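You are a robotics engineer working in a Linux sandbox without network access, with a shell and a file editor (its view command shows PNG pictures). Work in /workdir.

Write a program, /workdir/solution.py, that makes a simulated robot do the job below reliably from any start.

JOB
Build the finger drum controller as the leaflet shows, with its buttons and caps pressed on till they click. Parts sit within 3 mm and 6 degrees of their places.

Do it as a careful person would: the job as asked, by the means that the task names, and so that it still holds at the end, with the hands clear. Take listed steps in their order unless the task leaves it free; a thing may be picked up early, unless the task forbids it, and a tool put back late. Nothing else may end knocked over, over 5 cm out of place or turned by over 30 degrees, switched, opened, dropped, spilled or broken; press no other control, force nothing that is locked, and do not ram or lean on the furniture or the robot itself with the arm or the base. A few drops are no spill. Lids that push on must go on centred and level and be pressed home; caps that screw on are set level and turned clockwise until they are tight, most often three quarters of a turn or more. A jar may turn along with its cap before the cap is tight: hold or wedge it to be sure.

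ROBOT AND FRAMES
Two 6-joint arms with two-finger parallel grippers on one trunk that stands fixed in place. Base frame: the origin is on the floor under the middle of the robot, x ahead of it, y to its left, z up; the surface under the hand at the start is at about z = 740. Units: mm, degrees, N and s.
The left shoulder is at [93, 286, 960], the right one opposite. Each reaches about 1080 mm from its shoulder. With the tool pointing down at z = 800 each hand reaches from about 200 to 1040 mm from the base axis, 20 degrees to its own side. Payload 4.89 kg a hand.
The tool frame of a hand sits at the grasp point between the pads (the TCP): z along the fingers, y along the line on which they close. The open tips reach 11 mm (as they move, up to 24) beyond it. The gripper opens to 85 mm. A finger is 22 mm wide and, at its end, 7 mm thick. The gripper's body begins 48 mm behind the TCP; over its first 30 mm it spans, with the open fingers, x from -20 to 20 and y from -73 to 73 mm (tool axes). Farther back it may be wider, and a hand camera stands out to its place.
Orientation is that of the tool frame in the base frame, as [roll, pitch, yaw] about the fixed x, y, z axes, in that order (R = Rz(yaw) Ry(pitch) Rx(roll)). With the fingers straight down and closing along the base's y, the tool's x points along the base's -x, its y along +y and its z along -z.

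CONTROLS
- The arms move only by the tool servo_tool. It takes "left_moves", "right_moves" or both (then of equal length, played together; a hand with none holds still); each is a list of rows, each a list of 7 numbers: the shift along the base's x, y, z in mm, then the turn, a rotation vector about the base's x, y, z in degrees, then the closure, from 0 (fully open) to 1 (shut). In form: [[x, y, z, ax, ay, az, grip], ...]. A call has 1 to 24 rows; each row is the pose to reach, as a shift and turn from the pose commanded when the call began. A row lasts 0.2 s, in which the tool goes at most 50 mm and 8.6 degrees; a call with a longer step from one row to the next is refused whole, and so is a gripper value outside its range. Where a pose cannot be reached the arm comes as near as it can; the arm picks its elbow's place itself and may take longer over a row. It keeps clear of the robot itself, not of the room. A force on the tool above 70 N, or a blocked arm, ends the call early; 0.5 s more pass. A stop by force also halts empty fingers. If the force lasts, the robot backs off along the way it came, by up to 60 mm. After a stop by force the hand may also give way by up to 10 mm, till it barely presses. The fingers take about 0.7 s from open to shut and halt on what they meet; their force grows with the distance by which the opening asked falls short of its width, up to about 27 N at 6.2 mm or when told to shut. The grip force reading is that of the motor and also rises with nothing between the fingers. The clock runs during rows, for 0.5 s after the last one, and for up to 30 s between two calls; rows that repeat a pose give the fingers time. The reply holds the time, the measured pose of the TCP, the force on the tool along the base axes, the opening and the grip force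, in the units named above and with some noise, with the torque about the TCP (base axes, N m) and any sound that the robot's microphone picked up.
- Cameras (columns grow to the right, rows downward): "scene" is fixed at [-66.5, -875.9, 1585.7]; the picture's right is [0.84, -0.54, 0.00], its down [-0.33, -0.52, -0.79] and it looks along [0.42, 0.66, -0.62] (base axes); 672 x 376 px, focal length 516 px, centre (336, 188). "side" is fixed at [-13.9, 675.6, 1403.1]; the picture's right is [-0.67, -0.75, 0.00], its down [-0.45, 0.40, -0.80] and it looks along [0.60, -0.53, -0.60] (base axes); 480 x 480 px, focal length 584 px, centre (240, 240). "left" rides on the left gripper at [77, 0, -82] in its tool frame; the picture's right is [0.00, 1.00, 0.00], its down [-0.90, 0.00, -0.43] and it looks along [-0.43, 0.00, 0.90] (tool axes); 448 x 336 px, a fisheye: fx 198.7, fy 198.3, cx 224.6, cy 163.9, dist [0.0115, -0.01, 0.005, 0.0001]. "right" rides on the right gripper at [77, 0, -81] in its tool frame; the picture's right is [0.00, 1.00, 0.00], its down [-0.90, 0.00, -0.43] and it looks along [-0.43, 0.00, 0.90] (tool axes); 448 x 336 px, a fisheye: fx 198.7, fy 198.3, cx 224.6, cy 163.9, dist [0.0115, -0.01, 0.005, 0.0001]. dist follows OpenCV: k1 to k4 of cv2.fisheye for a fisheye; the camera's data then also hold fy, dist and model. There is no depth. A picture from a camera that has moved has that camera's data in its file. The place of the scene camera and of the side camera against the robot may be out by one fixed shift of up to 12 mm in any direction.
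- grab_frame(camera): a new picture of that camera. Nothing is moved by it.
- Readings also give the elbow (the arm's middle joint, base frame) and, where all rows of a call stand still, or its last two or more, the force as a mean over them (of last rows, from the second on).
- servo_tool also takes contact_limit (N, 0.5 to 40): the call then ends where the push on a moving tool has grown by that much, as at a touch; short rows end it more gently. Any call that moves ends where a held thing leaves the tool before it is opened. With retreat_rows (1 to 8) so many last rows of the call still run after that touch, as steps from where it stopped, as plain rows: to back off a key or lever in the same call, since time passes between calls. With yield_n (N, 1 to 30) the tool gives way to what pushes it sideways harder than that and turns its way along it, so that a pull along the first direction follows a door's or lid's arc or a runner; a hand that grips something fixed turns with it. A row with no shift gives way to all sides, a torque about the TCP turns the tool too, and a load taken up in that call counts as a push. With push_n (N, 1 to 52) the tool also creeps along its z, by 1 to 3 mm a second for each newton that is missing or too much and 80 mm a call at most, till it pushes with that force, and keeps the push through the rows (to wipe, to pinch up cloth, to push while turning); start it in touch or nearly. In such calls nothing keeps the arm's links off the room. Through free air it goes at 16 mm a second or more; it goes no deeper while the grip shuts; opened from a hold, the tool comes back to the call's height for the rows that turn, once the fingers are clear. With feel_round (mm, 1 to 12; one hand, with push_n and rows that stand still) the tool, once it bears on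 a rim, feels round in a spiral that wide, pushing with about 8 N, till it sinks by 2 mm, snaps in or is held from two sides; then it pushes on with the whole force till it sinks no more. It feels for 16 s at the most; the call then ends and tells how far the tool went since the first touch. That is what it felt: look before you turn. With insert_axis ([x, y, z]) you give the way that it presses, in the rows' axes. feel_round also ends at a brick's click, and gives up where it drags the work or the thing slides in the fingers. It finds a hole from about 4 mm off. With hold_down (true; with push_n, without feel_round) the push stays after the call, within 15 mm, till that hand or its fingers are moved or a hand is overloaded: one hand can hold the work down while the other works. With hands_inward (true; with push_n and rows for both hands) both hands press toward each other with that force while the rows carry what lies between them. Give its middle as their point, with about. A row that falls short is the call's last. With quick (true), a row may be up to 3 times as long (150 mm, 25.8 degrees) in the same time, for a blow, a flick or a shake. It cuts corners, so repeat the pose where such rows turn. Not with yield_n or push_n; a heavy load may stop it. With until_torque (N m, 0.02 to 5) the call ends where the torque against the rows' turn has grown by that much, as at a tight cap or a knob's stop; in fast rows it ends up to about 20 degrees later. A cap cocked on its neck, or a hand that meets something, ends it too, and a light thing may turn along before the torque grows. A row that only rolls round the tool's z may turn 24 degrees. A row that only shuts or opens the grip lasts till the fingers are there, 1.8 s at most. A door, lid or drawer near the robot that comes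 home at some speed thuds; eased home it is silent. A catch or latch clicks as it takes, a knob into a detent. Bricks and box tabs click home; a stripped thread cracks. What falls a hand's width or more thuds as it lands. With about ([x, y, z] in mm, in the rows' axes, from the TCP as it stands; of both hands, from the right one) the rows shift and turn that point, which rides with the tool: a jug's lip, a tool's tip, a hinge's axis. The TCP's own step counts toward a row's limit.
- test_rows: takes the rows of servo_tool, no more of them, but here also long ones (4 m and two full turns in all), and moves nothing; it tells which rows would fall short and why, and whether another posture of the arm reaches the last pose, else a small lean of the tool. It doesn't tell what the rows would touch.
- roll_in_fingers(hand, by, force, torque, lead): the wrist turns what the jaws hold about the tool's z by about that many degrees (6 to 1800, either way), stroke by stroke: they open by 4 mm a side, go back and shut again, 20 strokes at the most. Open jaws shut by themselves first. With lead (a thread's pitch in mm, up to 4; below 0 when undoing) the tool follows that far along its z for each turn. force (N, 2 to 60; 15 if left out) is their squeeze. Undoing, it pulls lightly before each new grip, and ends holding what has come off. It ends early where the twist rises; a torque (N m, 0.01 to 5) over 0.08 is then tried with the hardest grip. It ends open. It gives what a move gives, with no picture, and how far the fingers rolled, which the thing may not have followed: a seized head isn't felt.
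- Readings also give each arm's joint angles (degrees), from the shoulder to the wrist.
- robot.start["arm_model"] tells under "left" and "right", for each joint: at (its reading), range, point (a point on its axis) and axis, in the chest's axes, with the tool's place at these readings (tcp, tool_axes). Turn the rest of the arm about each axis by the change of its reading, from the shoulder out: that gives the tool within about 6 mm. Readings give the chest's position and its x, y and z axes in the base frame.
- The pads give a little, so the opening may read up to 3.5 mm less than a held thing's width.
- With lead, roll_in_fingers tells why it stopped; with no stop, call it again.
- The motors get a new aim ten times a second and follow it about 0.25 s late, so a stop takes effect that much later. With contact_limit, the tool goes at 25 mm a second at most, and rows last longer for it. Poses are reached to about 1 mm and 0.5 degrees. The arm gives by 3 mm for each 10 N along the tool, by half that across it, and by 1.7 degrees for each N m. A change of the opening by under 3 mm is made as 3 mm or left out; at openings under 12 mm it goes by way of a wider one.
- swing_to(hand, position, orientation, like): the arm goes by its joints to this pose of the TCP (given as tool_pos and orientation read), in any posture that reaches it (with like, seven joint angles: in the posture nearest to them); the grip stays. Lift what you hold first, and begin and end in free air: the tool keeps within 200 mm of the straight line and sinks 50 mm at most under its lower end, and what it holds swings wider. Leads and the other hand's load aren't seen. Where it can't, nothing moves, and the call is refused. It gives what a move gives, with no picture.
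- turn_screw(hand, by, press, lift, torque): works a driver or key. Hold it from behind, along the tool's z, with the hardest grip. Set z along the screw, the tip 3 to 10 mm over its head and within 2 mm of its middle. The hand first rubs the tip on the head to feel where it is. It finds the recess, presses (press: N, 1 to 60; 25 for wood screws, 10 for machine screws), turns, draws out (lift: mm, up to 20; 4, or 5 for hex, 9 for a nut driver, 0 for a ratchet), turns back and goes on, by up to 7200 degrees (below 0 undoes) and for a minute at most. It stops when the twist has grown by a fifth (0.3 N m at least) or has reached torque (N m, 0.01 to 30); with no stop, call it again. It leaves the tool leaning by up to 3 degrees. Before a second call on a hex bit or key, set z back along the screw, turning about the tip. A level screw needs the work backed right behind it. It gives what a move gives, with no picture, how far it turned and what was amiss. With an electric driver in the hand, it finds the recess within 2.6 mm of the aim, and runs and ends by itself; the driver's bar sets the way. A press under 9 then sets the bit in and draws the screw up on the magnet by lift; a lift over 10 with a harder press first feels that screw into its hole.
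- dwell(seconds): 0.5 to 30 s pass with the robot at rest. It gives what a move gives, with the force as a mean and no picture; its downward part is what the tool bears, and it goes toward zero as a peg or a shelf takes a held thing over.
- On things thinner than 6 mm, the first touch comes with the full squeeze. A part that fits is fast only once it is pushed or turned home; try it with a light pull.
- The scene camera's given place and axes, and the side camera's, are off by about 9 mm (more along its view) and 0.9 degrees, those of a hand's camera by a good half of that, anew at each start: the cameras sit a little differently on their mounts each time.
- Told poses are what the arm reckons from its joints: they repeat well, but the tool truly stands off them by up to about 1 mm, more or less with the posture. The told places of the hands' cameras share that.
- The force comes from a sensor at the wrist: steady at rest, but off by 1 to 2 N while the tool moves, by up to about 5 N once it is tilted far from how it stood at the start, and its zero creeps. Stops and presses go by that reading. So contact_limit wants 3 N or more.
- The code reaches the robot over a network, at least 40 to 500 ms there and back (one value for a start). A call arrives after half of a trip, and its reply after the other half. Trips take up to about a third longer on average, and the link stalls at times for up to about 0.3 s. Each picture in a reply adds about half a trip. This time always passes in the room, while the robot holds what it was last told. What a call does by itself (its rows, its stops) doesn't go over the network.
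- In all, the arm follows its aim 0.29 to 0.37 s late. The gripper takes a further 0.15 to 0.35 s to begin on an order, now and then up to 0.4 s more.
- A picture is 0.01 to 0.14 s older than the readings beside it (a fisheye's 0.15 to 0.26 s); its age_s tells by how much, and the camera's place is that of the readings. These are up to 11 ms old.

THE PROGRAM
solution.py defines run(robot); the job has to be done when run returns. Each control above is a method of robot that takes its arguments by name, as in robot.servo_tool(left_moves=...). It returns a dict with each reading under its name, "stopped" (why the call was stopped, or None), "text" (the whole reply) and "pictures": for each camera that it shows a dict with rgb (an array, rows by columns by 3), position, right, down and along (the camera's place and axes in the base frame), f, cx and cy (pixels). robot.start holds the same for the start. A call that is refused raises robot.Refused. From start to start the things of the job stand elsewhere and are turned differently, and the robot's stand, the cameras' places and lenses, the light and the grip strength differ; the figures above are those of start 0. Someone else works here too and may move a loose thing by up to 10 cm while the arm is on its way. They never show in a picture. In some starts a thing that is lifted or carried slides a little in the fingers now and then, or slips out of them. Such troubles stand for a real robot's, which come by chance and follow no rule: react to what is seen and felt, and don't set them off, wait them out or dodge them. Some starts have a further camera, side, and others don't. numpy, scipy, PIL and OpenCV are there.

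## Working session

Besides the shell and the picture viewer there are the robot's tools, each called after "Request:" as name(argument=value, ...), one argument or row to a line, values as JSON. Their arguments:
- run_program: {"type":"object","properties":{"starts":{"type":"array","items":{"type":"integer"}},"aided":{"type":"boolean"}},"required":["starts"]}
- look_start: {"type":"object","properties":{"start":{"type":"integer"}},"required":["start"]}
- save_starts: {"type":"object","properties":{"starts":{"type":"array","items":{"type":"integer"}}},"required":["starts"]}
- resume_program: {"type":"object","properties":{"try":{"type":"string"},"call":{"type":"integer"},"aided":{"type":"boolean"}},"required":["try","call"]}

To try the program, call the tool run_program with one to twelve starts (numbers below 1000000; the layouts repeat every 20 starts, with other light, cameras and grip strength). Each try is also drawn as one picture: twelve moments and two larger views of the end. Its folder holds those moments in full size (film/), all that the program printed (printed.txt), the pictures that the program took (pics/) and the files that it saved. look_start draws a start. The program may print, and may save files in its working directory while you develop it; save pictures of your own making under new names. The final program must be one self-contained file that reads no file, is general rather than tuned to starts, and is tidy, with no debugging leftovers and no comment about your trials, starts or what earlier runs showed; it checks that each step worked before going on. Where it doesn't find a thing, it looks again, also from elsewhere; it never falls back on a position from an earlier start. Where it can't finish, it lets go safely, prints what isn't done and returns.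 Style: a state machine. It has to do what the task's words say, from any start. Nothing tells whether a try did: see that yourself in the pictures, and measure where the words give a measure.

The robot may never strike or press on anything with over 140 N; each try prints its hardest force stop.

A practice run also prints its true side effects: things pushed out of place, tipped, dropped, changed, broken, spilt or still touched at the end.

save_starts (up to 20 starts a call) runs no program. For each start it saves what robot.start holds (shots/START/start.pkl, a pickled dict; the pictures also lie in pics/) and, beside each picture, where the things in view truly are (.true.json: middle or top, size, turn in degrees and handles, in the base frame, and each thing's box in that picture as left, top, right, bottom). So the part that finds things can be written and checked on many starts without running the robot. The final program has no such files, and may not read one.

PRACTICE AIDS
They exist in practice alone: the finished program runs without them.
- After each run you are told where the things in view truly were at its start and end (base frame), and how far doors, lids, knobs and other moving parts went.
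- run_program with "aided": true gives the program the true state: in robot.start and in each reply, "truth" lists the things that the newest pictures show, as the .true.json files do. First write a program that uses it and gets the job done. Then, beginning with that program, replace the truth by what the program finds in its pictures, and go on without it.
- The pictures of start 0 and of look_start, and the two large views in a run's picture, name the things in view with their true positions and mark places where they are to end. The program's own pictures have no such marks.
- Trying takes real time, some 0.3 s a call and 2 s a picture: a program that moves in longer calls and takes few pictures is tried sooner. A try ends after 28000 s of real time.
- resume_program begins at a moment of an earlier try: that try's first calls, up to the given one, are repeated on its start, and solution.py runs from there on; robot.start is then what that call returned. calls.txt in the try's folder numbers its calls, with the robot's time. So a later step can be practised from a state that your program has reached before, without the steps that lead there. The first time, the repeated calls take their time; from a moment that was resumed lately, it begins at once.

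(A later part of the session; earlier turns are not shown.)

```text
truly, at the end (base frame, mm): controller case middle [646.0, 96.0, 766.0], turned -90.0 degrees; green circuit board middle [647.0, 96.0, 776.0], turned -90.0 degrees; cream top panel middle [646.0, 96.0, 786.0], turned -90.0 degrees; red arcade button middle [597.0, 120.0, 780.0], turned 174.0 degrees; yellow arcade button middle [596.0, 72.0, 780.0], turned 11.0 degrees; blue arcade button middle [644.0, 72.0, 780.0], turned 152.0 degrees; blue arcade button middle [597.0, 168.0, 780.0], turned -66.0 degrees; red arcade button middle [645.0, 168.0, 780.0], turned 148.0 degrees; yellow arcade button middle [645.0, 120.0, 780.0], turned 117.0 degrees; silver encoder cap middle [699.0, 167.0, 791.0], turned 63.0 degrees; silver encoder cap middle [699.0, 119.0, 791.0], turned 41.0 degrees; silver encoder cap middle [699.0, 71.0, 791.0], turned 131.0 degrees; silver encoder cap middle [698.0, 23.0, 791.0], turned 167.0 degrees; orange fader cap middle [616.0, 24.0, 789.0], turned 90.0 degrees; cooler speed button middle [618.0, -632.0, 760.0], slid to -0.0 (shut 0.0, open 1.0); teal band t-shirt middle [628.0, 669.0, 776.0], its own corners (two of the hem, then the upper outer ends) [[623.0, 748.0, 745.0], [631.0, 676.0, 745.0], [529.0, 619.0, 745.0], [704.0, 723.0, 745.0]], the middle of its top edge [605.0, 585.0, 749.0], 21% lying open
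truly, parts that move: cooler power button slides from 0 (shut) to 1 (open) mm: -0 at the start, -0 to -0 on the way, -0 at the end; cooler speed button slides from 0 (shut) to 1 (open) mm: -0 at the start, -0 to -0 on the way, -0 at the end; cooler swing button slides from 0 (shut) to 1 (open) mm: -0 at the start, -0 to -0 on the way, -0 at the end; cooler cool button slides from 0 (shut) to 1 (open) mm: -0 at the start, -0 to -0 on the way, -0 at the end
SEAT_SHEET: the right arm's move ended early: injected drop
SEAT_SHEET: the left arm's move ended early: injected drop
INSERT: the left arm's move ended early: injected drop
INSERT: the left arm's move ended early: injected drop
INSERT: the left arm's move ended early: injected drop
INSPECT: the encoder cap is no longer where it was
INSPECT: the encoder cap is no longer where it was
INSPECT: the encoder cap is no longer where it was
INSERT: the right arm's move ended early: injected drop
INSPECT: the encoder cap is no longer where it was
The controller is built.

start 58: the program ran to its end; ended at 1062 s after 486 calls; force stops 0; side effects: none; picture: runs/019_start58/film.png
truly, at the start (base frame, mm): controller case middle [800.0, 23.0, 766.0], turned -90.0 degrees; green circuit board middle [803.0, -239.0, 766.0], turned -90.0 degrees; cream top panel middle [802.0, 288.0, 765.0], turned -90.0 degrees; red arcade button middle [643.0, 237.0, 762.0], turned -104.0 degrees; yellow arcade button middle [504.0, 363.0, 753.0], turned -122.0 degrees; blue arcade button middle [488.0, 240.0, 753.0], turned 178.0 degrees; blue arcade button middle [564.0, 174.0, 753.0], turned -80.0 degrees; red arcade button middle [636.0, 189.0, 762.0], turned -87.0 degrees; yellow arcade button middle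 [512.0, 99.0, 753.0], turned -113.0 degrees; silver encoder cap middle [526.0, -21.0, 748.0], turned 90.0 degrees; silver encoder cap middle [695.0, -27.0, 757.0], turned -82.0 degrees; silver encoder cap middle [679.0, -386.0, 749.0], turned 14.0 degrees; silver encoder cap middle [521.0, -179.0, 748.0], turned -64.0 degrees; orange fader cap middle [590.0, -256.0, 752.0], turned 127.0 degrees; teal band t-shirt middle [778.0, 619.0, 776.0], its own corners (two of the hem, then the upper outer ends) [[773.0, 698.0, 745.0], [781.0, 626.0, 745.0], [679.0, 569.0, 745.0], [854.0, 673.0, 745.0]], the middle of its top edge [754.0, 534.0, 749.0], 21% lying open; shirt basket middle [768.0, 622.0, 785.0], turned 180.0 degrees
truly, at the end (base frame, mm): controller case middle [800.0, 23.0, 766.0], turned -90.0 degrees; green circuit board middle [800.0, 22.0, 776.0], turned -91.0 degrees; cream top panel middle [801.0, 23.0, 786.0], turned -90.0 degrees; red arcade button middle [751.0, 47.0, 780.0], turned -85.0 degrees; yellow arcade button middle [751.0, -1.0, 780.0], turned -126.0 degrees; blue arcade button middle [751.0, 95.0, 780.0], turned -168.0 degrees; blue arcade button middle [799.0, -1.0, 780.0], turned -62.0 degrees; red arcade button middle [799.0, 95.0, 780.0], turned -76.0 degrees; yellow arcade button middle [799.0, 47.0, 780.0], turned -106.0 degrees; silver encoder cap middle [853.0, 46.0, 791.0], turned 106.0 degrees; silver encoder cap middle [853.0, 94.0, 792.0], turned -68.0 degrees; silver encoder cap middle [851.0, -50.0, 791.0], turned -99.0 degrees; silver encoder cap middle [852.0, -2.0, 791.0], turned -79.0 degrees; orange fader cap middle [770.0, -49.0, 790.0], turned 90.0 degrees
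truly, parts that move: cooler swing button slides from 0 (shut) to 1 (open) mm: -0 at the start, -0 to -0 on the way, -0 at the end; cooler power button slides from 0 (shut) to 1 (open) mm: -0 at the start, -0 to -0 on the way, -0 at the end; cooler speed button slides from 0 (shut) to 1 (open) mm: -0 at the start, -0 to -0 on the way, -0 at the end; seventh cooler louvre turns from 0 (shut) to 35 (open) degrees: 0 at the start, 0 to 0 on the way, 0 at the end; cooler cool button slides from 0 (shut) to 1 (open) mm: -0 at the start, -0 to -0 on the way, -0 at the end; sixth cooler louvre turns from 0 (shut) to 35 (open) degrees: 0 at the start, 0 to 0 on the way, 0 at the end
INSERT: the left arm's move ended early: injected drop
INSPECT: the encoder cap is no longer where it was
INSPECT: the encoder cap is no longer where it was
INSPECT: the encoder cap is no longer where it was
INSPECT: the encoder cap is no longer where it was
The controller is built.

start 59: the program ran to its end; ended at 1066 s after 485 calls; force stops 0; side effects: none; picture: runs/019_start59/film.png
truly, at the start (base frame, mm): controller case middle [738.0, 75.0, 766.0], turned -90.0 degrees; green circuit board middle [743.0, -187.0, 766.0], turned -90.0 degrees; cream top panel middle [738.0, 340.0, 765.0], turned -90.0 degrees; red arcade button middle [457.0, 180.0, 753.0], turned 27.0 degrees; yellow arcade button middle [580.0, 435.0, 762.0], turned 56.0 degrees; blue arcade button middle [542.0, 381.0, 762.0], turned 95.0 degrees; blue arcade button middle [602.0, 231.0, 762.0], turned -169.0 degrees; red arcade button middle [540.0, 243.0, 762.0], turned 107.0 degrees; yellow arcade button middle [458.0, 247.0, 753.0], turned -88.0 degrees; silver encoder cap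 middle [572.0, 10.0, 757.0], turned -55.0 degrees; silver encoder cap middle [619.0, 38.0, 757.0], turned 75.0 degrees; silver encoder cap middle [514.0, -175.0, 749.0], turned 79.0 degrees; silver encoder cap middle [475.0, -167.0, 748.0], turned -119.0 degrees; orange fader cap middle [588.0, -305.0, 756.0], turned -14.0 degrees; teal band t-shirt middle [728.0, 669.0, 776.0], its own corners (two of the hem, then the upper outer ends) [[723.0, 748.0, 745.0], [731.0, 676.0, 745.0], [629.0, 619.0, 745.0], [804.0, 723.0, 745.0]], the middle of its top edge [705.0, 584.0, 749.0], 21% lying open; shirt basket middle [718.0, 672.0, 785.0], turned 180.0 degrees
truly, at the end (base frame, mm): controller case middle [738.0, 75.0, 766.0], turned -90.0 degrees; green circuit board middle [738.0, 74.0, 776.0], turned -90.0 degrees; cream top panel middle [738.0, 75.0, 786.0], turned -90.0 degrees; red arcade button middle [689.0, 99.0, 780.0], turned 39.0 degrees; yellow arcade button middle [688.0, 51.0, 780.0], turned 59.0 degrees; blue arcade button middle [689.0, 147.0, 780.0], turned 98.0 degrees; blue arcade button middle [736.0, 51.0, 780.0], turned -154.0 degrees; red arcade button middle [737.0, 147.0, 780.0], turned 116.0 degrees; yellow arcade button middle [737.0, 99.0, 780.0], turned -74.0 degrees; silver encoder cap middle [790.0, 98.0, 791.0], turned -50.0 degrees; silver encoder cap middle [790.0, 146.0, 792.0], turned 81.0 degrees; silver encoder cap middle [790.0, 2.0, 791.0], turned -89.0 degrees; silver encoder cap middle [790.0, 50.0, 791.0], turned 10.0 degrees; orange fader cap middle [708.0, 2.0, 789.0], turned -90.0 degrees; cooler power button middle [689.0, -663.0, 760.0], slid to -0.0 (shut 0.0, open 1.0); cooler speed button middle [718.0, -632.0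, 760.0], slid to -0.0 (shut 0.0, open 1.0)
truly, parts that move: cooler power button slides from 0 (shut) to 1 (open) mm: -0 at the start, -0 to -0 on the way, -0 at the end; cooler speed button slides from 0 (shut) to 1 (open) mm: -0 at the start, -0 to -0 on the way, -0 at the end; cooler swing button slides from 0 (shut) to 1 (open) mm: -0 at the start, -0 to -0 on the way, -0 at the end; cooler cool button slides from 0 (shut) to 1 (open) mm: -0 at the start, -0 to -0 on the way, -0 at the end; seventh cooler louvre turns from 0 (shut) to 35 (open) degrees: 0 at the start, 0 to 0 on the way, 0 at the end
SEAT_SHEET: the right arm's move ended early: injected drop
TAKE_SHEET: the right arm's move ended early: stopped in row 4 (right hand): the held thing left the tool; the commanded pose is now the measured one
SEAT_SHEET: the left arm's move ended early: injected drop
INSERT: the right arm's move ended early: injected drop
INSPECT: the encoder cap is no longer where it was
The controller is built.

start 67: the program ran to its end; ended at 887 s after 426 calls; force stops 0; side effects: none; picture: runs/019_start67/film.png
truly, at the start (base frame, mm): controller case middle [792.0, -4.0, 766.0], turned 180.0 degrees; green circuit board middle [793.0, -237.0, 766.0], turned -90.0 degrees; cream top panel middle [788.0, 290.0, 765.0], turned -90.0 degrees; red arcade button middle [531.0, 204.0, 753.0], turned -17.0 degrees; yellow arcade button middle [548.0, 399.0, 753.0], turned 118.0 degrees; blue arcade button middle [634.0, 123.0, 762.0], turned 35.0 degrees; blue arcade button middle [589.0, 284.0, 762.0], turned 139.0 degrees; red arcade button middle [507.0, 142.0, 753.0], turned -170.0 degrees; yellow arcade button middle [719.0, 121.0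, 762.0], turned 176.0 degrees; silver encoder cap middle [496.0, -80.0, 748.0], turned 109.0 degrees; silver encoder cap middle [650.0, -51.0, 757.0], turned -110.0 degrees; silver encoder cap middle [592.0, -225.0, 757.0], turned 146.0 degrees; silver encoder cap middle [645.0, -253.0, 757.0], turned -47.0 degrees; orange fader cap middle [583.0, -385.0, 747.0], turned -139.0 degrees; grey project board middle [743.0, 25.0, 748.0], turned -90.0 degrees
truly, at the end (base frame, mm): controller case middle [792.0, -4.0, 766.0], turned 180.0 degrees; green circuit board middle [791.0, -5.0, 776.0], turned 180.0 degrees; cream top panel middle [792.0, -5.0, 786.0], turned 180.0 degrees; red arcade button middle [816.0, 45.0, 780.0], turned -94.0 degrees; yellow arcade button middle [768.0, 45.0, 780.0], turned 22.0 degrees; blue arcade button middle [768.0, -3.0, 780.0], turned -41.0 degrees; blue arcade button middle [864.0, 45.0, 780.0], turned 52.0 degrees; red arcade button middle [864.0, -3.0, 780.0], turned 124.0 degrees; yellow arcade button middle [816.0, -3.0, 780.0], turned 102.0 degrees; silver encoder cap middle [720.0, -57.0, 792.0], turned -167.0 degrees; silver encoder cap middle [863.0, -57.0, 791.0], turned -179.0 degrees; silver encoder cap middle [767.0, -57.0, 791.0], turned -141.0 degrees; silver encoder cap middle [815.0, -57.0, 791.0], turned 26.0 degrees; orange fader cap middle [720.0, 26.0, 789.0], turned -179.0 degrees
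truly, parts that move: cooler swing button slides from 0 (shut) to 1 (open) mm: -0 at the start, -0 to -0 on the way, -0 at the end; cooler speed button slides from 0 (shut) to 1 (open) mm: -0 at the start, -0 to -0 on the way, -0 at the end; cooler cool button slides from 0 (shut) to 1 (open) mm: -0 at the start, -0 to -0 on the way, -0 at the end; seventh cooler louvre turns from 0 (shut) to 35 (open) degrees: 0 at the start, 0 to 0 on the way, 0 at the end
SEAT_SHEET: the right arm's move ended early: injected drop
TAKE_PART: the right arm's move ended early: stopped in row 4 (right hand): the held thing left the tool; the commanded pose is now the measured one
The controller is built.

start 42: the program ran to its end; ended at 1464 s after 582 calls; force stops 0; side effects: none; picture: runs/019_start42/film.png
truly, at the start (base frame, mm): controller case middle [665.0, 18.0, 766.0], turned 85.0 degrees; green circuit board middle [643.0, -237.0, 766.0], turned -90.0 degrees; cream top panel middle [638.0, 290.0, 765.0], turned -90.0 degrees; red arcade button middle [528.0, 104.0, 762.0], turned -32.0 degrees; yellow arcade button middle [467.0, 395.0, 762.0], turned -121.0 degrees; blue arcade button middle [508.0, 24.0, 762.0], turned 121.0 degrees; blue arcade button middle [392.0, 76.0, 753.0], turned -66.0 degrees; red arcade button middle [352.0, 213.0, 753.0], turned 105.0 degrees; yellow arcade button middle [453.0, 244.0, 762.0], turned -17.0 degrees; silver encoder cap middle [461.0, 42.0, 757.0], turned -105.0 degrees; silver encoder cap middle [451.0, -143.0, 757.0], turned -4.0 degrees; silver encoder cap middle [476.0, -199.0, 757.0], turned -70.0 degrees; silver encoder cap middle [412.0, -245.0, 748.0], turned -145.0 degrees; orange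 fader cap middle [386.0, -304.0, 747.0], turned 96.0 degrees; grey project board middle [593.0, 25.0, 748.0], turned -90.0 degrees; controller leaflet middle [877.0, 41.0, 873.0], turned -88.0 degrees
truly, at the end (base frame, mm): controller case middle [665.0, 18.0, 766.0], turned 85.0 degrees; green circuit board middle [665.0, 18.0, 776.0], turned 85.0 degrees; cream top panel middle [665.0, 19.0, 786.0], turned 85.0 degrees; red arcade button middle [661.0, -53.0, 780.0], turned -10.0 degrees; yellow arcade button middle [717.0, 38.0, 780.0], turned -130.0 degrees; blue arcade button middle [669.0, 42.0, 780.0], turned 123.0 degrees; blue arcade button middle [709.0, -57.0, 780.0], turned -73.0 degrees; red arcade button middle [713.0, -9.0, 780.0], turned -171.0 degrees; yellow arcade button middle [665.0, -6.0, 780.0], turned -6.0 degrees; silver encoder cap middle [607.0, -49.0, 791.0], turned -97.0 degrees; silver encoder cap middle [611.0, -1.0, 791.0], turned -15.0 degrees; silver encoder cap middle [615.0, 47.0, 791.0], turned -87.0 degrees; silver encoder cap middle [619.0, 94.0, 791.0], turned -155.0 degrees; orange fader cap middle [700.0, 88.0, 789.0], turned -95.0 degrees; teal band t-shirt middle [627.0, 619.0, 776.0], its own corners (two of the hem, then the upper outer ends) [[623.0, 698.0, 745.0], [631.0, 626.0, 745.0], [529.0, 570.0, 745.0], [704.0, 674.0, 745.0]], the middle of its top edge [604.0, 535.0, 749.0], 21% lying open; shirt basket middle [618.0, 622.0, 785.0], turned 180.0 degrees
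truly, parts that move: cooler speed button slides from 0 (shut) to 1 (open) mm: -0 at the start, -0 to -0 on the way, -0 at the end
INSERT: the left arm's move ended early: injected drop
INSERT: the left arm's move ended early: injected drop
INSPECT: the encoder cap is no longer where it was
INSPECT: the encoder cap is no longer where it was
INSPECT: the encoder cap is no longer where it was
INSPECT: the encoder cap is no longer where it was
INSERT: the right arm's move ended early: injected drop
INSPECT: the encoder cap is no longer where it was
INSPECT: the encoder cap is no longer where it was
INSERT: the right arm's move ended early: injected drop
The controller is built.

start 46: the program ran to its end; ended at 1150 s after 522 calls; force stops 0; side effects: none; picture: runs/019_start46/film.png
truly, at the start (base frame, mm): controller case middle [718.0, 76.0, 766.0], turned -86.0 degrees; green circuit board middle [743.0, -187.0, 766.0], turned -90.0 degrees; cream top panel middle [738.0, 340.0, 765.0], turned -90.0 degrees; red arcade button middle [540.0, 276.0, 762.0], turned 129.0 degrees; yellow arcade button middle [405.0, 413.0, 753.0], turned -30.0 degrees; blue arcade button middle [540.0, 352.0, 762.0], turned 41.0 degrees; blue arcade button middle [594.0, 140.0, 762.0], turned -123.0 degrees; red arcade button middle [588.0, 360.0, 762.0], turned -90.0 degrees; yellow arcade button middle [490.0, 214.0, 753.0], turned -97.0 degrees; silver encoder cap middle [496.0, -6.0, 748.0], turned 100.0 degrees; silver encoder cap middle [475.0, -94.0, 748.0], turned -57.0 degrees; silver encoder cap middle [573.0, -115.0, 757.0], turned -128.0 degrees; silver encoder cap middle [503.0, -158.0, 748.0], turned 69.0 degrees; orange fader cap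 middle [559.0, -307.0, 756.0], turned -20.0 degrees; grey project board middle [693.0, 75.0, 748.0], turned -90.0 degrees
truly, at the end (base frame, mm): controller case middle [717.0, 76.0, 766.0], turned -86.0 degrees; green circuit board middle [717.0, 76.0, 776.0], turned -86.0 degrees; cream top panel middle [717.0, 76.0, 786.0], turned -86.0 degrees; red arcade button middle [666.0, 96.0, 780.0], turned -160.0 degrees; yellow arcade button middle [669.0, 49.0, 780.0], turned -54.0 degrees; blue arcade button middle [663.0, 144.0, 780.0], turned 60.0 degrees; blue arcade button middle [717.0, 52.0, 780.0], turned -101.0 degrees; red arcade button middle [711.0, 147.0, 780.0], turned -93.0 degrees; yellow arcade button middle [714.0, 100.0, 780.0], turned -75.0 degrees; silver encoder cap middle [764.0, 151.0, 791.0], turned 123.0 degrees; silver encoder cap middle [770.0, 55.0, 791.0], turned -58.0 degrees; silver encoder cap middle [767.0, 103.0, 791.0], turned -136.0 degrees; silver encoder cap middle [773.0, 7.0, 791.0], turned 64.0 degrees; orange fader cap middle [692.0, 2.0, 789.0], turned -86.0 degrees; cooler power button middle [689.0, -663.0, 760.0], slid to -0.0 (shut 0.0, open 1.0); cooler speed button middle [718.0, -632.0, 760.0], slid to -0.0 (shut 0.0, open 1.0)
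truly, parts that move: cooler power button slides from 0 (shut) to 1 (open) mm: -0 at the start, -0 to -0 on the way, -0 at the end; cooler speed button slides from 0 (shut) to 1 (open) mm: -0 at the start, -0 to -0 on the way, -0 at the end; cooler swing button slides from 0 (shut) to 1 (open) mm: -0 at the start, -0 to -0 on the way, -0 at the end; seventh cooler louvre turns from 0 (shut) to 35 (open) degrees: 0 at the start, 0 to 0 on the way, 0 at the end; cooler cool button slides from 0 (shut) to 1 (open) mm: -0 at the start, -0 to -0 on the way, -0 at the end
INSERT: the left arm's move ended early: injected drop
INSERT: the left arm's move ended early: injected drop
TAKE_PART: the yellow button has been moved
INSPECT: the yellow button is no longer where it was
INSPECT: the encoder cap is no longer where it was
INSPECT: the encoder cap is no longer where it was
INSPECT: the encoder cap is no longer where it was
INSPECT: the encoder cap is no longer where it was
The controller is built.
```

```bash
cd /workdir; ls; ls runs | tail -15; wc -l src/*.py solution.py; cat mk.sh
```

```text
mk.sh
pics
runs
shots
solution.py
src
src_018
start0
w
018_start34
018_start38
018_start41
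019_start40
019_start42
019_start46
019_start49
019_start50
019_start53
019_start54
019_start56
019_start58
019_start59
019_start61
019_start67
    61 src/dev.py
   533 src/p1.py
   376 src/p2.py
   783 src/p3.py
  1753 solution.py
  3506 total
cd /workdir; cat src/p1.py src/p2.py src/p3.py src/dev.py > solution.py; python3 -c "import ast;ast.parse(open('solution.py').read())"; wc -l solution.py
```

```bash
cd /workdir; cat src/p1.py
```

```text
"""Builds the finger drum controller: circuit board, top panel, six buttons, four encoder caps, fader cap.

Units are mm, degrees and N. A part's own frame has X to the player's right, Y away from the player and Z up.
"""
from collections import Counter, namedtuple
from copy import copy
from dataclasses import dataclass, field
from enum import Enum, auto
from functools import cached_property, lru_cache
from itertools import product

import cv2
import numpy as np
from numpy.linalg import norm
from scipy import ndimage
from scipy.spatial.transform import Rotation

UP = np.array([0.0, 0.0, 1.0])


class Fault(Exception):
    """A step did not work as planned."""


# ---------------------------------------------------------------- geometry

def rot(x, y, z):
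    return Rotation.from_rotvec([x, y, z], degrees=True).as_matrix()


def rotvec(R):
    return Rotation.from_matrix(R).as_rotvec(degrees=True)


def unit(v):
    return v / (norm(v, axis=-1, keepdims=True) + 1e-9)


def wrap(angle):
    return (angle + 180) % 360 - 180


def heading(v):
    return np.degrees(np.arctan2(v[1], v[0]))


def tilt_of(R):
    return np.degrees(np.arccos(np.clip(R[2, 2], -1, 1)))


def swing(a, b):
    """The shortest turn that takes the direction a to b."""
    axis = np.cross(a, b)
    return rot(*unit(axis) * np.degrees(np.arctan2(norm(axis), np.dot(a, b))))


def down(yaw, lean=0.0, roll=0.0):
    """Fingers down; at yaw 0 the camera is on the robot's side, and a lean swings the fingers away from it."""
    return rot(0, 0, yaw) @ rot(0, -lean, 0) @ rot(roll, 0, 0) @ np.diag([-1.0, 1.0, -1.0])


def ramp(x, low, high):
    return np.clip((x - low) / (high - low), 0, 1)


class Pose(namedtuple("Pose", "p R")):
    def __call__(self, points):
        return np.asarray(points, float) @ self.R.T + self.p

    def __matmul__(self, other):
        return Pose(self(other.p), self.R @ other.R)

    def inverse(self):
        return Pose(-self.p @ self.R, self.R.T)

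    def shifted(self, by):
        return Pose(self.p + by, self.R)

    def nudged(self, x):
        return Pose(self.p + x[:3], rot(*x[3:6]) @ self.R)

    @property
    def yaw(self):
        return heading(self.R[:, 0])


def level(x, y, z, yaw=0.0):
    return Pose(np.array([x, y, z], float), rot(0, 0, yaw))


def box(xs, ys, zs):
    return np.array(list(product(xs, ys, zs)), float)


def slab(x, y, half_x, half_y, *zs):
    return box((x - half_x, x + half_x), (y - half_y, y + half_y), zs)


def drum(x, y, radius, *zs, count=24):
    a = np.arange(count) * 2 * np.pi / count
    return np.vstack([np.c_[x + radius * np.cos(a), y + radius * np.sin(a), np.full(count, z)] for z in zs])


def round_edge(x, y, radius, z, count, sign=1):
    """Points and tangents of an edge; the bright side lies to the left of the tangent."""
    points = drum(x, y, radius, z, count=count)
    return np.c_[points, sign * unit(np.cross(UP, points - [x, y, z]))]


def square_edge(x, y, half_x, half_y, z, step):
    corners = slab(x, y, half_x, half_y, z)[[0, 2, 3, 1]]
    rows = []
    for a, b in zip(corners, np.roll(corners, -1, 0)):
        count = max(2, int(norm(b - a) / step))
        rows += [[*(a + (b - a) * (i + 1) / (count + 1)), *unit(b - a)] for i in range(count)]
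    return np.array(rows)


# ---------------------------------------------------------------- the kit

# How a surface counts in a picture: as the part's colour, as dark, as a bright or dark mark; and its shade for edges.
COLOUR, BLACK, METAL, METAL_END = (1, 0, 0, 1), (-0.3, 1, 0, 0), (0, -0.2, 0, 1), (0, 0.3, 0, 0)
BRIGHT_MARK, DARK_MARK = (0, 0, 3, 0), (0, 0, -3, 0)
# Hue, its tolerance, and the least saturation.
HUES = {"red": (0, 9, 0.45), "orange": (21, 10, 0.45), "yellow": (45, 11, 0.55), "blue": (218, 22, 0.4),
        "green": (140, 35, 0.2), "cream": (40, 25, 0.08), "brown": (28, 22, 0.3), "silver": (0, 0, 1)}

BUTTON_HOLES = [(x, y) for y in (-2, -50) for x in (-72, -24, 24)]
BUTTON_COLOURS = ["red", "yellow", "blue", "blue", "red", "yellow"]
ENCODERS = [(x, 52) for x in (-72, -24, 24, 72)]
FADER = (72, -30)
PINS = [(-88, -60), (88, 30)]
POSTS = [(0, 0), (88, -60), (88, 60), (-88, 60)]

# A small part: half its height, and how high over the panel its middle is when it first meets its place and at home.
Fit = namedtuple("Fit", "top entry home")
# A way to pinch a part: the axis along which the fingers close (None: across its round side), its width there, and
# the points for the pads to bear on, drawn into its middle plane.
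Pinch = namedtuple("Pinch", "axis width patch")


@dataclass(eq=False)
class Model:
    name: str
    colour: str
    solids: list  # convex bodies: points, surface
    marks: list  # flat marks: points, surface, the way they face
    edges: list = field(default_factory=list)  # picture channel, least step, has a side wall, points and tangents
    rests: tuple = ()  # the ways it can lie: orientation, height of its origin, yaws that look different
    fit: Fit = None
    pinches: tuple = ()
    least_quality: float = 0.27  # of a match that counts as a sighting
    streaks: float = 0  # how much it counts that the side shines in streaks along the axis

    @cached_property
    def points(self):
        return np.vstack([points for points, _ in self.solids])


def button(colour):
    return Model(colour + " button", colour,
                 [(drum(0, 0, 11.3, -13.5, 1.4), COLOUR), (drum(0, 0, 14.3, 1.4, 9.4), BLACK),
                  (np.vstack([drum(0, 0, 11, 9.4, 12), drum(0, 0, 3, 13.5)]), COLOUR)], [],
                 rests=((rot(0, 0, 0), 13.5, [0]), (rot(180, 0, 0), 13.5, [0]), (rot(77, 0, 0), 14, range(0, 360, 15))),
                 fit=Fit(13.5, 13.5, -1.2),
                 pinches=(Pinch(None, 29, box([0], [0], np.arange(1.5, 10))), Pinch(2, 27, drum(0, 0, 2, 0, count=4))))


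def hole_edge(hole):
    return round_edge(*hole, 11.8, 0, 20, -1)


BUTTONS = {colour: button(colour) for colour in ("red", "yellow", "blue")}
ENCODER_CAP = Model("encoder cap", "silver", [(drum(0, 0, 9.5, -8.5, 8.5), METAL)],
                    [(drum(0, 0, 9.5, 8.5), (0, -0.2, 1, 0), UP), (drum(0, 0, 7, 8.5), (0, 1, 0, 1), UP),
                     (drum(0, 0, 9.5, -8.5), METAL_END, -UP), (drum(0, 0, 3, -8.5), (0, 1, -2, 1), -UP)],
                    rests=((rot(0, 0, 0), 8.5, [0]), (rot(180, 0, 0), 8.5, [0]),
                           (rot(90, 0, 0), 9.5, range(0, 360, 15))),
                    fit=Fit(8.5, 20.5, 9.7), least_quality=0.16, streaks=0.8,
                    pinches=(Pinch(None, 19, box([0], [0], np.linspace(-8, 8, 13))),
                             Pinch(2, 17, box(range(-6, 7, 3), range(-6, 7, 3), [0]))))
FADER_CAP = Model("fader cap", "orange", [(slab(0, 0, 10.8, 6.8, -7, 7), COLOUR)],
                  [(slab(0, 0, 9.5, 1, 7), BRIGHT_MARK, UP), (slab(0, 0, 2.5, 2.5, -7), DARK_MARK, -UP)],
                  rests=((rot(0, 0, 0), 7, range(0, 180, 15)), (rot(180, 0, 0), 7, range(0, 180, 15)),
                         (rot(90, 0, 0), 7, range(0, 360, 15)), (rot(0, 90, 0), 11, range(0, 360, 15))),
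                  fit=Fit(7, 18, 9),
                  pinches=(Pinch(1, 14, box(range(-9, 10, 3), [0], range(-6, 7, 3))),
                           Pinch(0, 22, box([0], range(-6, 7, 3), range(-6, 7, 3))),
                           Pinch(2, 14, box(range(-9, 10, 3), range(-6, 7, 3), [0]))))
# The origins of the three large parts lie in their top faces.
RIM = square_edge(0, 0, 115, 81, 0, 4)
CASE = Model("case", "brown", [(slab(0, 0, 115, 81, 0), (0, 0.5, 0, 0))],
             [(slab(x, 0, 5, 81, 0), (3, 0, 0, 1), UP) for x in (-110, 110)]
             + [(drum(x, y, 4.5, -24), (10, 0, 0, 1), UP) for x, y in POSTS + PINS],
             [("warm", 3, True, RIM[abs(RIM[:, 0]) > 106]), ("not blue", 3, True, RIM[abs(RIM[:, 0]) < 102])])
POST_EDGES = [("warm", 4, True, np.vstack([round_edge(x, y, 4.3, -24, 16) for x, y in POSTS]))]
CIRCUIT = Model("circuit board", "green", [(slab(0, 0, 97, 69, 0), COLOUR)],
                [(slab(x, y, 5, 5, 3), (-1, 2, 0, 0), UP) for x, y in BUTTON_HOLES]
                + [(slab(72, -28, 6, 32, 6), (-1, 0, 0, 0), UP), (slab(4, 22, 12, 7, 10), (-1, 2, 0, 0), UP)],
                [("green", 3, True, square_edge(0, 0, 97, 69, 0, 4)),
                 ("red", 6, False, np.vstack([round_edge(x, y, 5.5, 0, 14) for x, y in PINS]))])
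PANEL = Model("top panel", "cream", [(slab(0, 0, 105, 76, 0), (0.5, -0.5, 0, 1))],
              [(drum(x, y, 11.5, 0), (-0.5, 1.5, 0, 0), UP) for x, y in BUTTON_HOLES]
              + [(slab(0, 25, 40, 4, 7), (-0.5, 1.5, 0, 0), UP)],
              [("grey", 8, True, square_edge(0, 0, 105, 76, 0, 4)),
               ("grey", 8, True, np.vstack([hole_edge(hole) for hole in BUTTON_HOLES]))])
BOARD = Model("project board", "brown", [(slab(0, 0, 390, 155, -9, 0), (3, 0, 0, 1))],
              [(slab(0, 0, 388.5, 153.5, 0), (0, 0, 0, 0), UP)])
SMALL_PARTS = [*BUTTONS.values(), FADER_CAP, ENCODER_CAP]

# A flat part: its origin's height over the project board as it is laid out and over the case's rim when it is in,
# how high over that it can first meet something, the place for the fingertips on its grip, the grip's width, and a
# bare spot that may be touched.
Sheet = namedtuple("Sheet", "laid_out home entry grip width bare")
SHEETS = {CIRCUIT: Sheet(1.7, -22.3, 24, (3, 22, 2), 14, (0, -26, 0)),
          PANEL: Sheet(11, -2, 16, (0, 25, 2), 8, (48, -26, 0))}
# A loose part on the panel stands on its face, sits in a hole either way up, or lies on the buttons' rims.
PANEL_SUPPORTS = (0, -14.7, -4, 8)
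CASE_HEIGHT, BOARD_HEIGHT, NOMINAL_TABLE = 34, 9, 740

Step = namedtuple("Step", "model place")
STEPS = ([Step(CIRCUIT, (0, 0)), Step(PANEL, (0, 0))]
         + [Step(BUTTONS[colour], hole) for colour, hole in zip(BUTTON_COLOURS, BUTTON_HOLES)]
         + [Step(ENCODER_CAP, shaft) for shaft in ENCODERS] + [Step(FADER_CAP, FADER)])


# ---------------------------------------------------------------- the hand

def tip_reach(opening):
    """How far the fingertips stand beyond the TCP."""
    return float(np.interp(opening, [0, 30, 51, 70, 85], [24.3, 24, 21, 16, 11]))


def finger_boxes(opening):
    half, tip = opening / 2, tip_reach(opening)
    sizes = [(11, 0, 7.5, tip - 19, tip), (11, 0, 14, tip - 38, tip - 19), (19, -half / 2, 30, -48, tip - 38)]
    return [((-x, x), (side * (half + y0), side * (half + y1)), (z0, z1))
            for side in (-1, 1) for x, y0, y1, z0, z1 in sizes]


BODY_BOXES = [((-20, 20), (-73, 73), (-78, -48)), ((-38, 38), (-45, 45), (-190, -66))]
CAMERA_BOX = ((38, 100), (-25, 25), (-115, -68))
CAMERA_PLACE, CAMERA_AXIS = np.array([77.0, 0, -82]), np.array([-0.43, 0, 0.9])


def surface_points(boxes, step):
    return np.vstack([box(*[np.linspace(a, b, int(abs(b - a) / step) + 2) for a, b in spans]) for spans in boxes])


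@lru_cache(maxsize=None)
def hand_points(opening):
    fingers = finger_boxes(opening)
    return np.vstack([surface_points(fingers[::3], 6), surface_points(fingers, 14),
                      surface_points(BODY_BOXES + [CAMERA_BOX], 22)])


# ---------------------------------------------------------------- pictures

@dataclass
class Mount:
    """What is known of one hand camera: its told place on the tool, how it sits off that, and its colour cast."""
    place: Pose
    offset: np.ndarray = field(default_factory=lambda: np.zeros(6))
    balance: np.ndarray = None


def camera_pose(picture):
    u, _, v = np.linalg.svd(np.array([picture["right"], picture["down"], picture["along"]], float).T)
    return Pose(np.array(picture["position"], float), u @ v)


class View:
    """A picture of a hand's fisheye camera."""

    def __init__(self, picture, mount, opening):
        self.told = camera_pose(picture)
        self.tool = self.told @ mount.place.inverse()
        self.focal = np.array([picture["f"], picture["fy"]])
        self.centre = np.array([picture["cx"], picture["cy"]])
        self.dist = picture["dist"]
        self.set_offset(mount.offset)
        rgb = picture["rgb"].astype(np.float32)
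        rows, cols = np.indices(rgb.shape[:2])
        valid = (np.hypot(cols - self.centre[0], rows - self.centre[1]) < 215).astype(np.uint8)
        self.valid = cv2.erode(valid, np.ones((5, 5), np.uint8), borderValue=0).astype(np.float32)
        hand = [self.tool(surface_points([spans], 12)) for spans in finger_boxes(opening) + BODY_BOXES[:1]]
        self.valid = self.without(*hand).valid
        if mount.balance is None:
            lit = rgb[(self.valid > 0) & (rgb.mean(2) > 60)]
            mount.balance = 1 / np.median(lit / lit.mean(1, keepdims=True), 0)
        self.rgb = (rgb * mount.balance).astype(np.float32)

    def without(self, *bodies):
        """The same view, with what lies behind these convex bodies left out."""
        view = copy(self)
        view.valid = self.valid.copy()
        for points in bodies:
            outline = cv2.convexHull(self.project(points).astype(np.int32))
            cv2.fillConvexPoly(view.valid, outline, 0)
            cv2.polylines(view.valid, [outline], True, 0, 3)
        return view

    def set_offset(self, offset):
        self.camera = self.told @ Pose(offset[:3], rot(*offset[3:]))

    @cached_property
    def channels(self):
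        """Brightness and colour differences, with the gamma undone so far that blurred edges stay in place."""
        r, g, b = (57 * (self.rgb / 80) ** 1.4).transpose(2, 0, 1)
        return {"grey": (r + g + b) / 3, "green": g - (r + b) / 2, "red": r, "not blue": -b, "warm": r - b}

    def project(self, points):
        q = (points - self.camera.p) @ self.camera.R
        radius = np.hypot(q[..., 0], q[..., 1]) + 1e-9
        angle = np.arctan2(radius, q[..., 2])
        bent = angle * np.polyval([*self.dist[::-1], 1], np.minimum(angle, 1.4) ** 2)
        return q[..., :2] * (bent / radius)[..., None] * self.focal + self.centre

    def sees(self, points):
        """The share of these points that is in plain view."""
        return float(ndimage.map_coordinates(self.valid, self.project(points).T[::-1], order=0).mean())

    def overhead(self, centre, half, step):
        """The level plane round a point as seen in this picture: x along the columns, y along the rows."""
        ticks = np.arange(-round(half / step), round(half / step) + 1) * step
        points = centre + np.stack([*np.meshgrid(ticks, ticks), np.zeros((len(ticks),) * 2)], -1)
        pixels = self.project(points).astype(np.float32)
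        return (np.maximum(cv2.remap(self.rgb, pixels, None, cv2.INTER_CUBIC), 0),
                cv2.remap(self.valid, pixels, None, cv2.INTER_LINEAR))


def blur(image, sigma):
    return cv2.GaussianBlur(image, (0, 0), sigma)


def colour_share(rgb, colour):
    hue, tolerance, least = HUES[colour]
    hsv = cv2.cvtColor(rgb, cv2.COLOR_RGB2HSV)
    saturation = hsv[..., 1] * hsv[..., 2] / (hsv[..., 2] + 8)
    return (ramp(saturation, least * 0.7, least * 1.2) * ramp(hsv[..., 2], 25, 45)
            * ramp(abs(wrap(hsv[..., 0] - hue)), tolerance + 3, tolerance - 3))


def edge_field(image):
    """Edge strength, and edge direction as a vector of twice its angle."""
    image = image.reshape(*image.shape[:2], -1)
    gy, gx = np.gradient(image, axis=(0, 1))
    vector = np.stack([(gx * gx - gy * gy).mean(2), (2 * gx * gy).mean(2)], -1)
    return np.sqrt(norm(vector, axis=-1, keepdims=True)), unit(vector)


class Matcher:
    """Compares a drawing of a model with pictures, over all level shifts round a point."""

    def __init__(self, model, views, centre, reach, step):
        self.model, self.centre, self.step = model, np.array(centre, float), step
        radius = norm(model.points, axis=1).max()
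        self.half = round((radius + min(0.3 * radius, 15)) / step) + 5
        self.reach = round(reach / step)
        self.evidence = [(view.camera.p, self.features(view)) for view in views]

    def features(self, view):
        rgb, valid = view.overhead(self.centre, (self.half + self.reach) * self.step, self.step)
        pixel = max(norm(view.camera.p - self.centre) / view.focal[0] / self.step, 1)
        rgb = blur(rgb, 0.6 * pixel)
        grey = rgb.mean(2)
        ground = np.percentile(grey[valid > 0.5], 65) + 5 if valid.max() > 0.5 else 100
        colour = colour_share(rgb, self.model.colour)
        dark = ramp(rgb.max(2) / ground, 0.8, 0.45) * (1 - colour)
        relief = np.tanh((grey - blur(grey, 2.5 * pixel)) / (0.12 * ground))
        strength, direction = edge_field(rgb / ground)
        strength = np.tanh(strength * pixel / 0.07)
        stack = np.dstack([2 * colour - 1, 2 * dark - 1, relief, strength * direction, np.ones_like(grey)])
        return (stack * valid[..., None]).astype(np.float32)

    def drawing(self, pose, eye):
        size, fine = 2 * self.half + 1, 3
        layers = sorted(self.model.solids, key=lambda solid: -norm(pose(solid[0].mean(0)) - eye))
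        layers += [(points, surface) for points, surface, facing in self.model.marks
                   if pose.R @ facing @ (eye - pose(points[0])) > 0]
        canvas = np.zeros((size * fine, size * fine), np.uint8)
        for index, (points, _) in enumerate(layers):
            rays = pose(points) - eye
            flat = (eye + rays * (self.centre[2] - eye[2]) / rays[:, 2:] - self.centre)[:, :2]
            pixels = (flat / self.step + self.half + 0.5) * fine - 0.5
            cv2.fillConvexPoly(canvas, cv2.convexHull(np.round(pixels * 16).astype(np.int32)), index + 1, shift=4)
        palette = np.float32([(0, 0, 0, 0, 0)] + [(*surface[:3], surface[3], 1 - surface[3]) for _, surface in layers])
        paint = cv2.resize(palette[canvas], (size, size), interpolation=cv2.INTER_AREA)
        strength, direction = edge_field(blur(np.ascontiguousarray(paint[..., 3:]), 0.7))
        strength = np.minimum(strength, 0.25) * 12 * max(1, 1 / self.step)
        edges = strength * direction
        if self.model.streaks:
            x, y = unit(np.cross(pose.R[:, 2], eye - pose.p)[:2])
            side = cv2.resize(np.float32(canvas == 1), (size, size), interpolation=cv2.INTER_AREA)
            streaks = self.model.streaks * side[..., None] * (strength < 0.3)
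            edges, strength = edges + streaks * [x * x - y * y, 2 * x * y], strength + streaks
        return np.dstack([paint[..., :3], edges, -0.25 * strength]).astype(np.float32)

    def match(self, R, z):
        """The best place for this orientation and height: score, pose, and the score's share of a perfect one."""
        pose, total, perfect = Pose(np.r_[self.centre[:2], z], R), 0, 0
        for eye, features in self.evidence:
            drawing = self.drawing(pose, eye)
            total = total + cv2.matchTemplate(features, drawing, cv2.TM_CCORR)
            perfect += abs(drawing[..., :3]).sum() - 3 * drawing[..., 5].sum()
        row, col = np.unravel_index(total.argmax(), total.shape)
        shift, score = [], total[row, col]
        for line, i in ((total[row], col), (total[:, col], row)):
            a, b, c = line[i - 1:i + 2] if 0 < i < len(line) - 1 else (0, 1, 0)
            part = 0.5 * (a - c) / min(a - 2 * b + c, -1e-6)
            shift.append((i + part - self.reach) * self.step)
            score += 0.25 * (c - a) * part
        return Match(score, pose.shifted([*shift, 0]), score / perfect)

    def polish(self, best, moves, scales=(1, 0.5, 0.25)):
        """Climbs to the best match; a move is a turn about the base's axes and a change of height."""
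        for scale, move in product(scales, moves):
            for sign in (scale, -scale):
                before = best
                for _ in range(4):
                    other = self.match(rot(*np.multiply(move[:3], sign)) @ best.pose.R, best.pose.p[2] + sign * move[3])
                    if other.score <= best.score:
                        break
                    best = other
                if best is not before:
                    break
        return best


Match = namedtuple("Match", "score pose quality")


def best_of(matches):
    return max(matches, key=lambda match: match.score)


def find_edges(view, edges, pose, reach):
    """Looks across the model's edges in the picture; gives the points found, their pixels and normals."""
    found, sought = [], 0
    offsets = np.arange(-reach - 1, reach + 1.01, 0.5)
    eye = pose.inverse()(view.camera.p)
    for channel, least, walled, edge in edges:
        if walled:  # where the side wall shows, the edge is not clean
            edge = edge[(np.cross(edge[:, 3:], UP) * unit(eye - edge[:, :3])).sum(1) < 0.05]
        points = edge[:, :3]
        pixels = view.project(pose(points))
        along = unit(view.project(pose(points + 0.2 * edge[:, 3:])) - pixels)
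        across = along[:, ::-1] * [1, -1]
        line = pixels[:, None] + offsets[:, None] * across[:, None]
        profile = np.mean([ndimage.map_coordinates(view.channels[channel], (line + k * along[:, None]).T[::-1], order=1).T
                           for k in (-1, 0, 1)], 0)
        slope = 2 * ndimage.gaussian_filter1d(profile, 1.6, axis=1, order=1, mode="nearest")
        each = np.arange(len(points))
        i = (slope[:, 2:-2] * np.exp(-0.35 * (offsets[2:-2] / reach) ** 2)).argmax(1) + 2
        i += np.argmax([slope[each, i + k] for k in (-1, 0, 1)], 0) - 1
        a, b, c = (slope[each, np.clip(i + k, 0, len(offsets) - 1)] for k in (-1, 0, 1))
        shift = offsets[i] + 0.25 * (a - c) / np.minimum(a - 2 * b + c, -1e-6)
        visible = ndimage.map_coordinates(view.valid, pixels.T[::-1], order=0) > 0
        good = visible & (b > least) & (b >= a) & (b >= c)
        found.append(np.c_[points, pixels + shift[:, None] * across, across][good])
        sought += visible.sum()
    return np.vstack(found), sought


def edge_errors(view, found, pose):
    return ((view.project(pose(found[:, :3])) - found[:, 3:5]) * found[:, 5:]).sum(1)


def solve(errors, x, spread, scales):
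    """Robust least squares, with a prior of the given spread round zero."""
    for scale in scales:
        e = errors(x)
        J = np.array([(errors(x + step) - e) / 1e-3 for step in np.eye(len(x)) * 1e-3]).T
        weight = 10 / (1 + (e / scale) ** 2)
        x = x - np.linalg.solve(J.T @ (J * weight[:, None]) + np.diag(1 / spread ** 2),
                                J.T @ (weight * e) + x / spread ** 2)
    return x


FLAT_SPREAD = (3, 3, 0.01, 0.003, 0.003, 1)


def fit_edges(edges, views, pose, spread=(10, 10, 10, 5, 5, 5), reaches=(8, 4, 2, 2)):
    """Refines a pose by the model's edges; gives it with the share of the edges in view that agree."""
    x = np.zeros(6)
    for reach in reaches:
        seen = [find_edges(view, edges, pose.nudged(x), reach) for view in views]

        def errors(x):
            return np.concatenate([edge_errors(v, found, pose.nudged(x)) for v, (found, _) in zip(views, seen)])

        x = solve(errors, x, np.array(spread, float), np.array([0.3, 0.2, 0.15]) * reach)
    return pose.nudged(x), (abs(errors(x)) < 0.7).sum() / max(sum(sought for _, sought in seen), 60 * len(views))


def locate(model, views, guess, reach, yaws, heights=(0,)):
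    """A large part that lies about level, within reach of a guess."""
    matcher = Matcher(model, views, guess.p, reach, 2.5)
    best = best_of(matcher.match(rot(0, 0, yaw) @ guess.R, guess.p[2] + dz) for yaw in yaws for dz in heights)
    matcher = Matcher(model, views, best.pose.p, 12, 2)
    best = best_of(matcher.match(rot(0, 0, yaw) @ best.pose.R, best.pose.p[2]) for yaw in (0, 180))
    return matcher.polish(best, [(0, 0, 3, 0), (0, 0, 0, 5)], (1, 0.4))


def locate_leaning(model, views, guess):
    """The likeliest poses of a flat part that may lean on something, near a level guess."""
    matcher = Matcher(model, views, guess.p, 35, 2.5)
    starts = [matcher.match(rot(x, y, 0) @ rot(0, 0, yaw) @ guess.R, guess.p[2] + dz)
              for x, y, yaw, dz in product((-16, 0, 16), (-16, 0, 16), (0, 180), (-12, 0, 12))]
    moves = [(0, 0, 5, 0), (7, 0, 0, 0), (0, 7, 0, 0), (0, 0, 0, 7)]
    return [matcher.polish(start, moves, (1, 1, 0.5, 0.25)).pose
            for start in sorted(starts, key=lambda match: -match.score)[:4]]


def calibrate(model, views, guess, height_spread):
    """How a camera sits on its hand, from pictures of one flat part; gives the offset, the part's pose and a check."""
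    seen = []
    for view in views:
        rough = locate(model, [view], guess, 40, [0], (-8, 0, 8)).pose
        pose, agreeing = fit_edges(model.edges, [view], rough, (10, 10, 10, 1, 1, 5))
        seen.append(find_edges(view, model.edges, pose, 2)[0])

    def errors(x):
        for view in views:
            view.set_offset(x[6:12])
        slack = x[12:].reshape(-1, 3)
        return np.concatenate([edge_errors(view, found, guess.nudged(x).shifted(off))
                               for view, found, off in zip(views, seen, slack)])

    spread = np.r_[30, 30, height_spread, 0.3, 0.3, 5, 8, 8, 8, 0.6, 0.6, 0.6, [0.2] * 3 * len(views)]
    x = solve(errors, np.zeros(len(spread)), spread, (100, 10, 3, 1, 0.5, 0.3, 0.3))
    agreeing = fit_edges(model.edges, views, guess.nudged(x), reaches=(2,))[1]
    return x[6:12], guess.nudged(x), agreeing if norm(x[12:].reshape(-1, 3), axis=1).max() < 2 else 0
```

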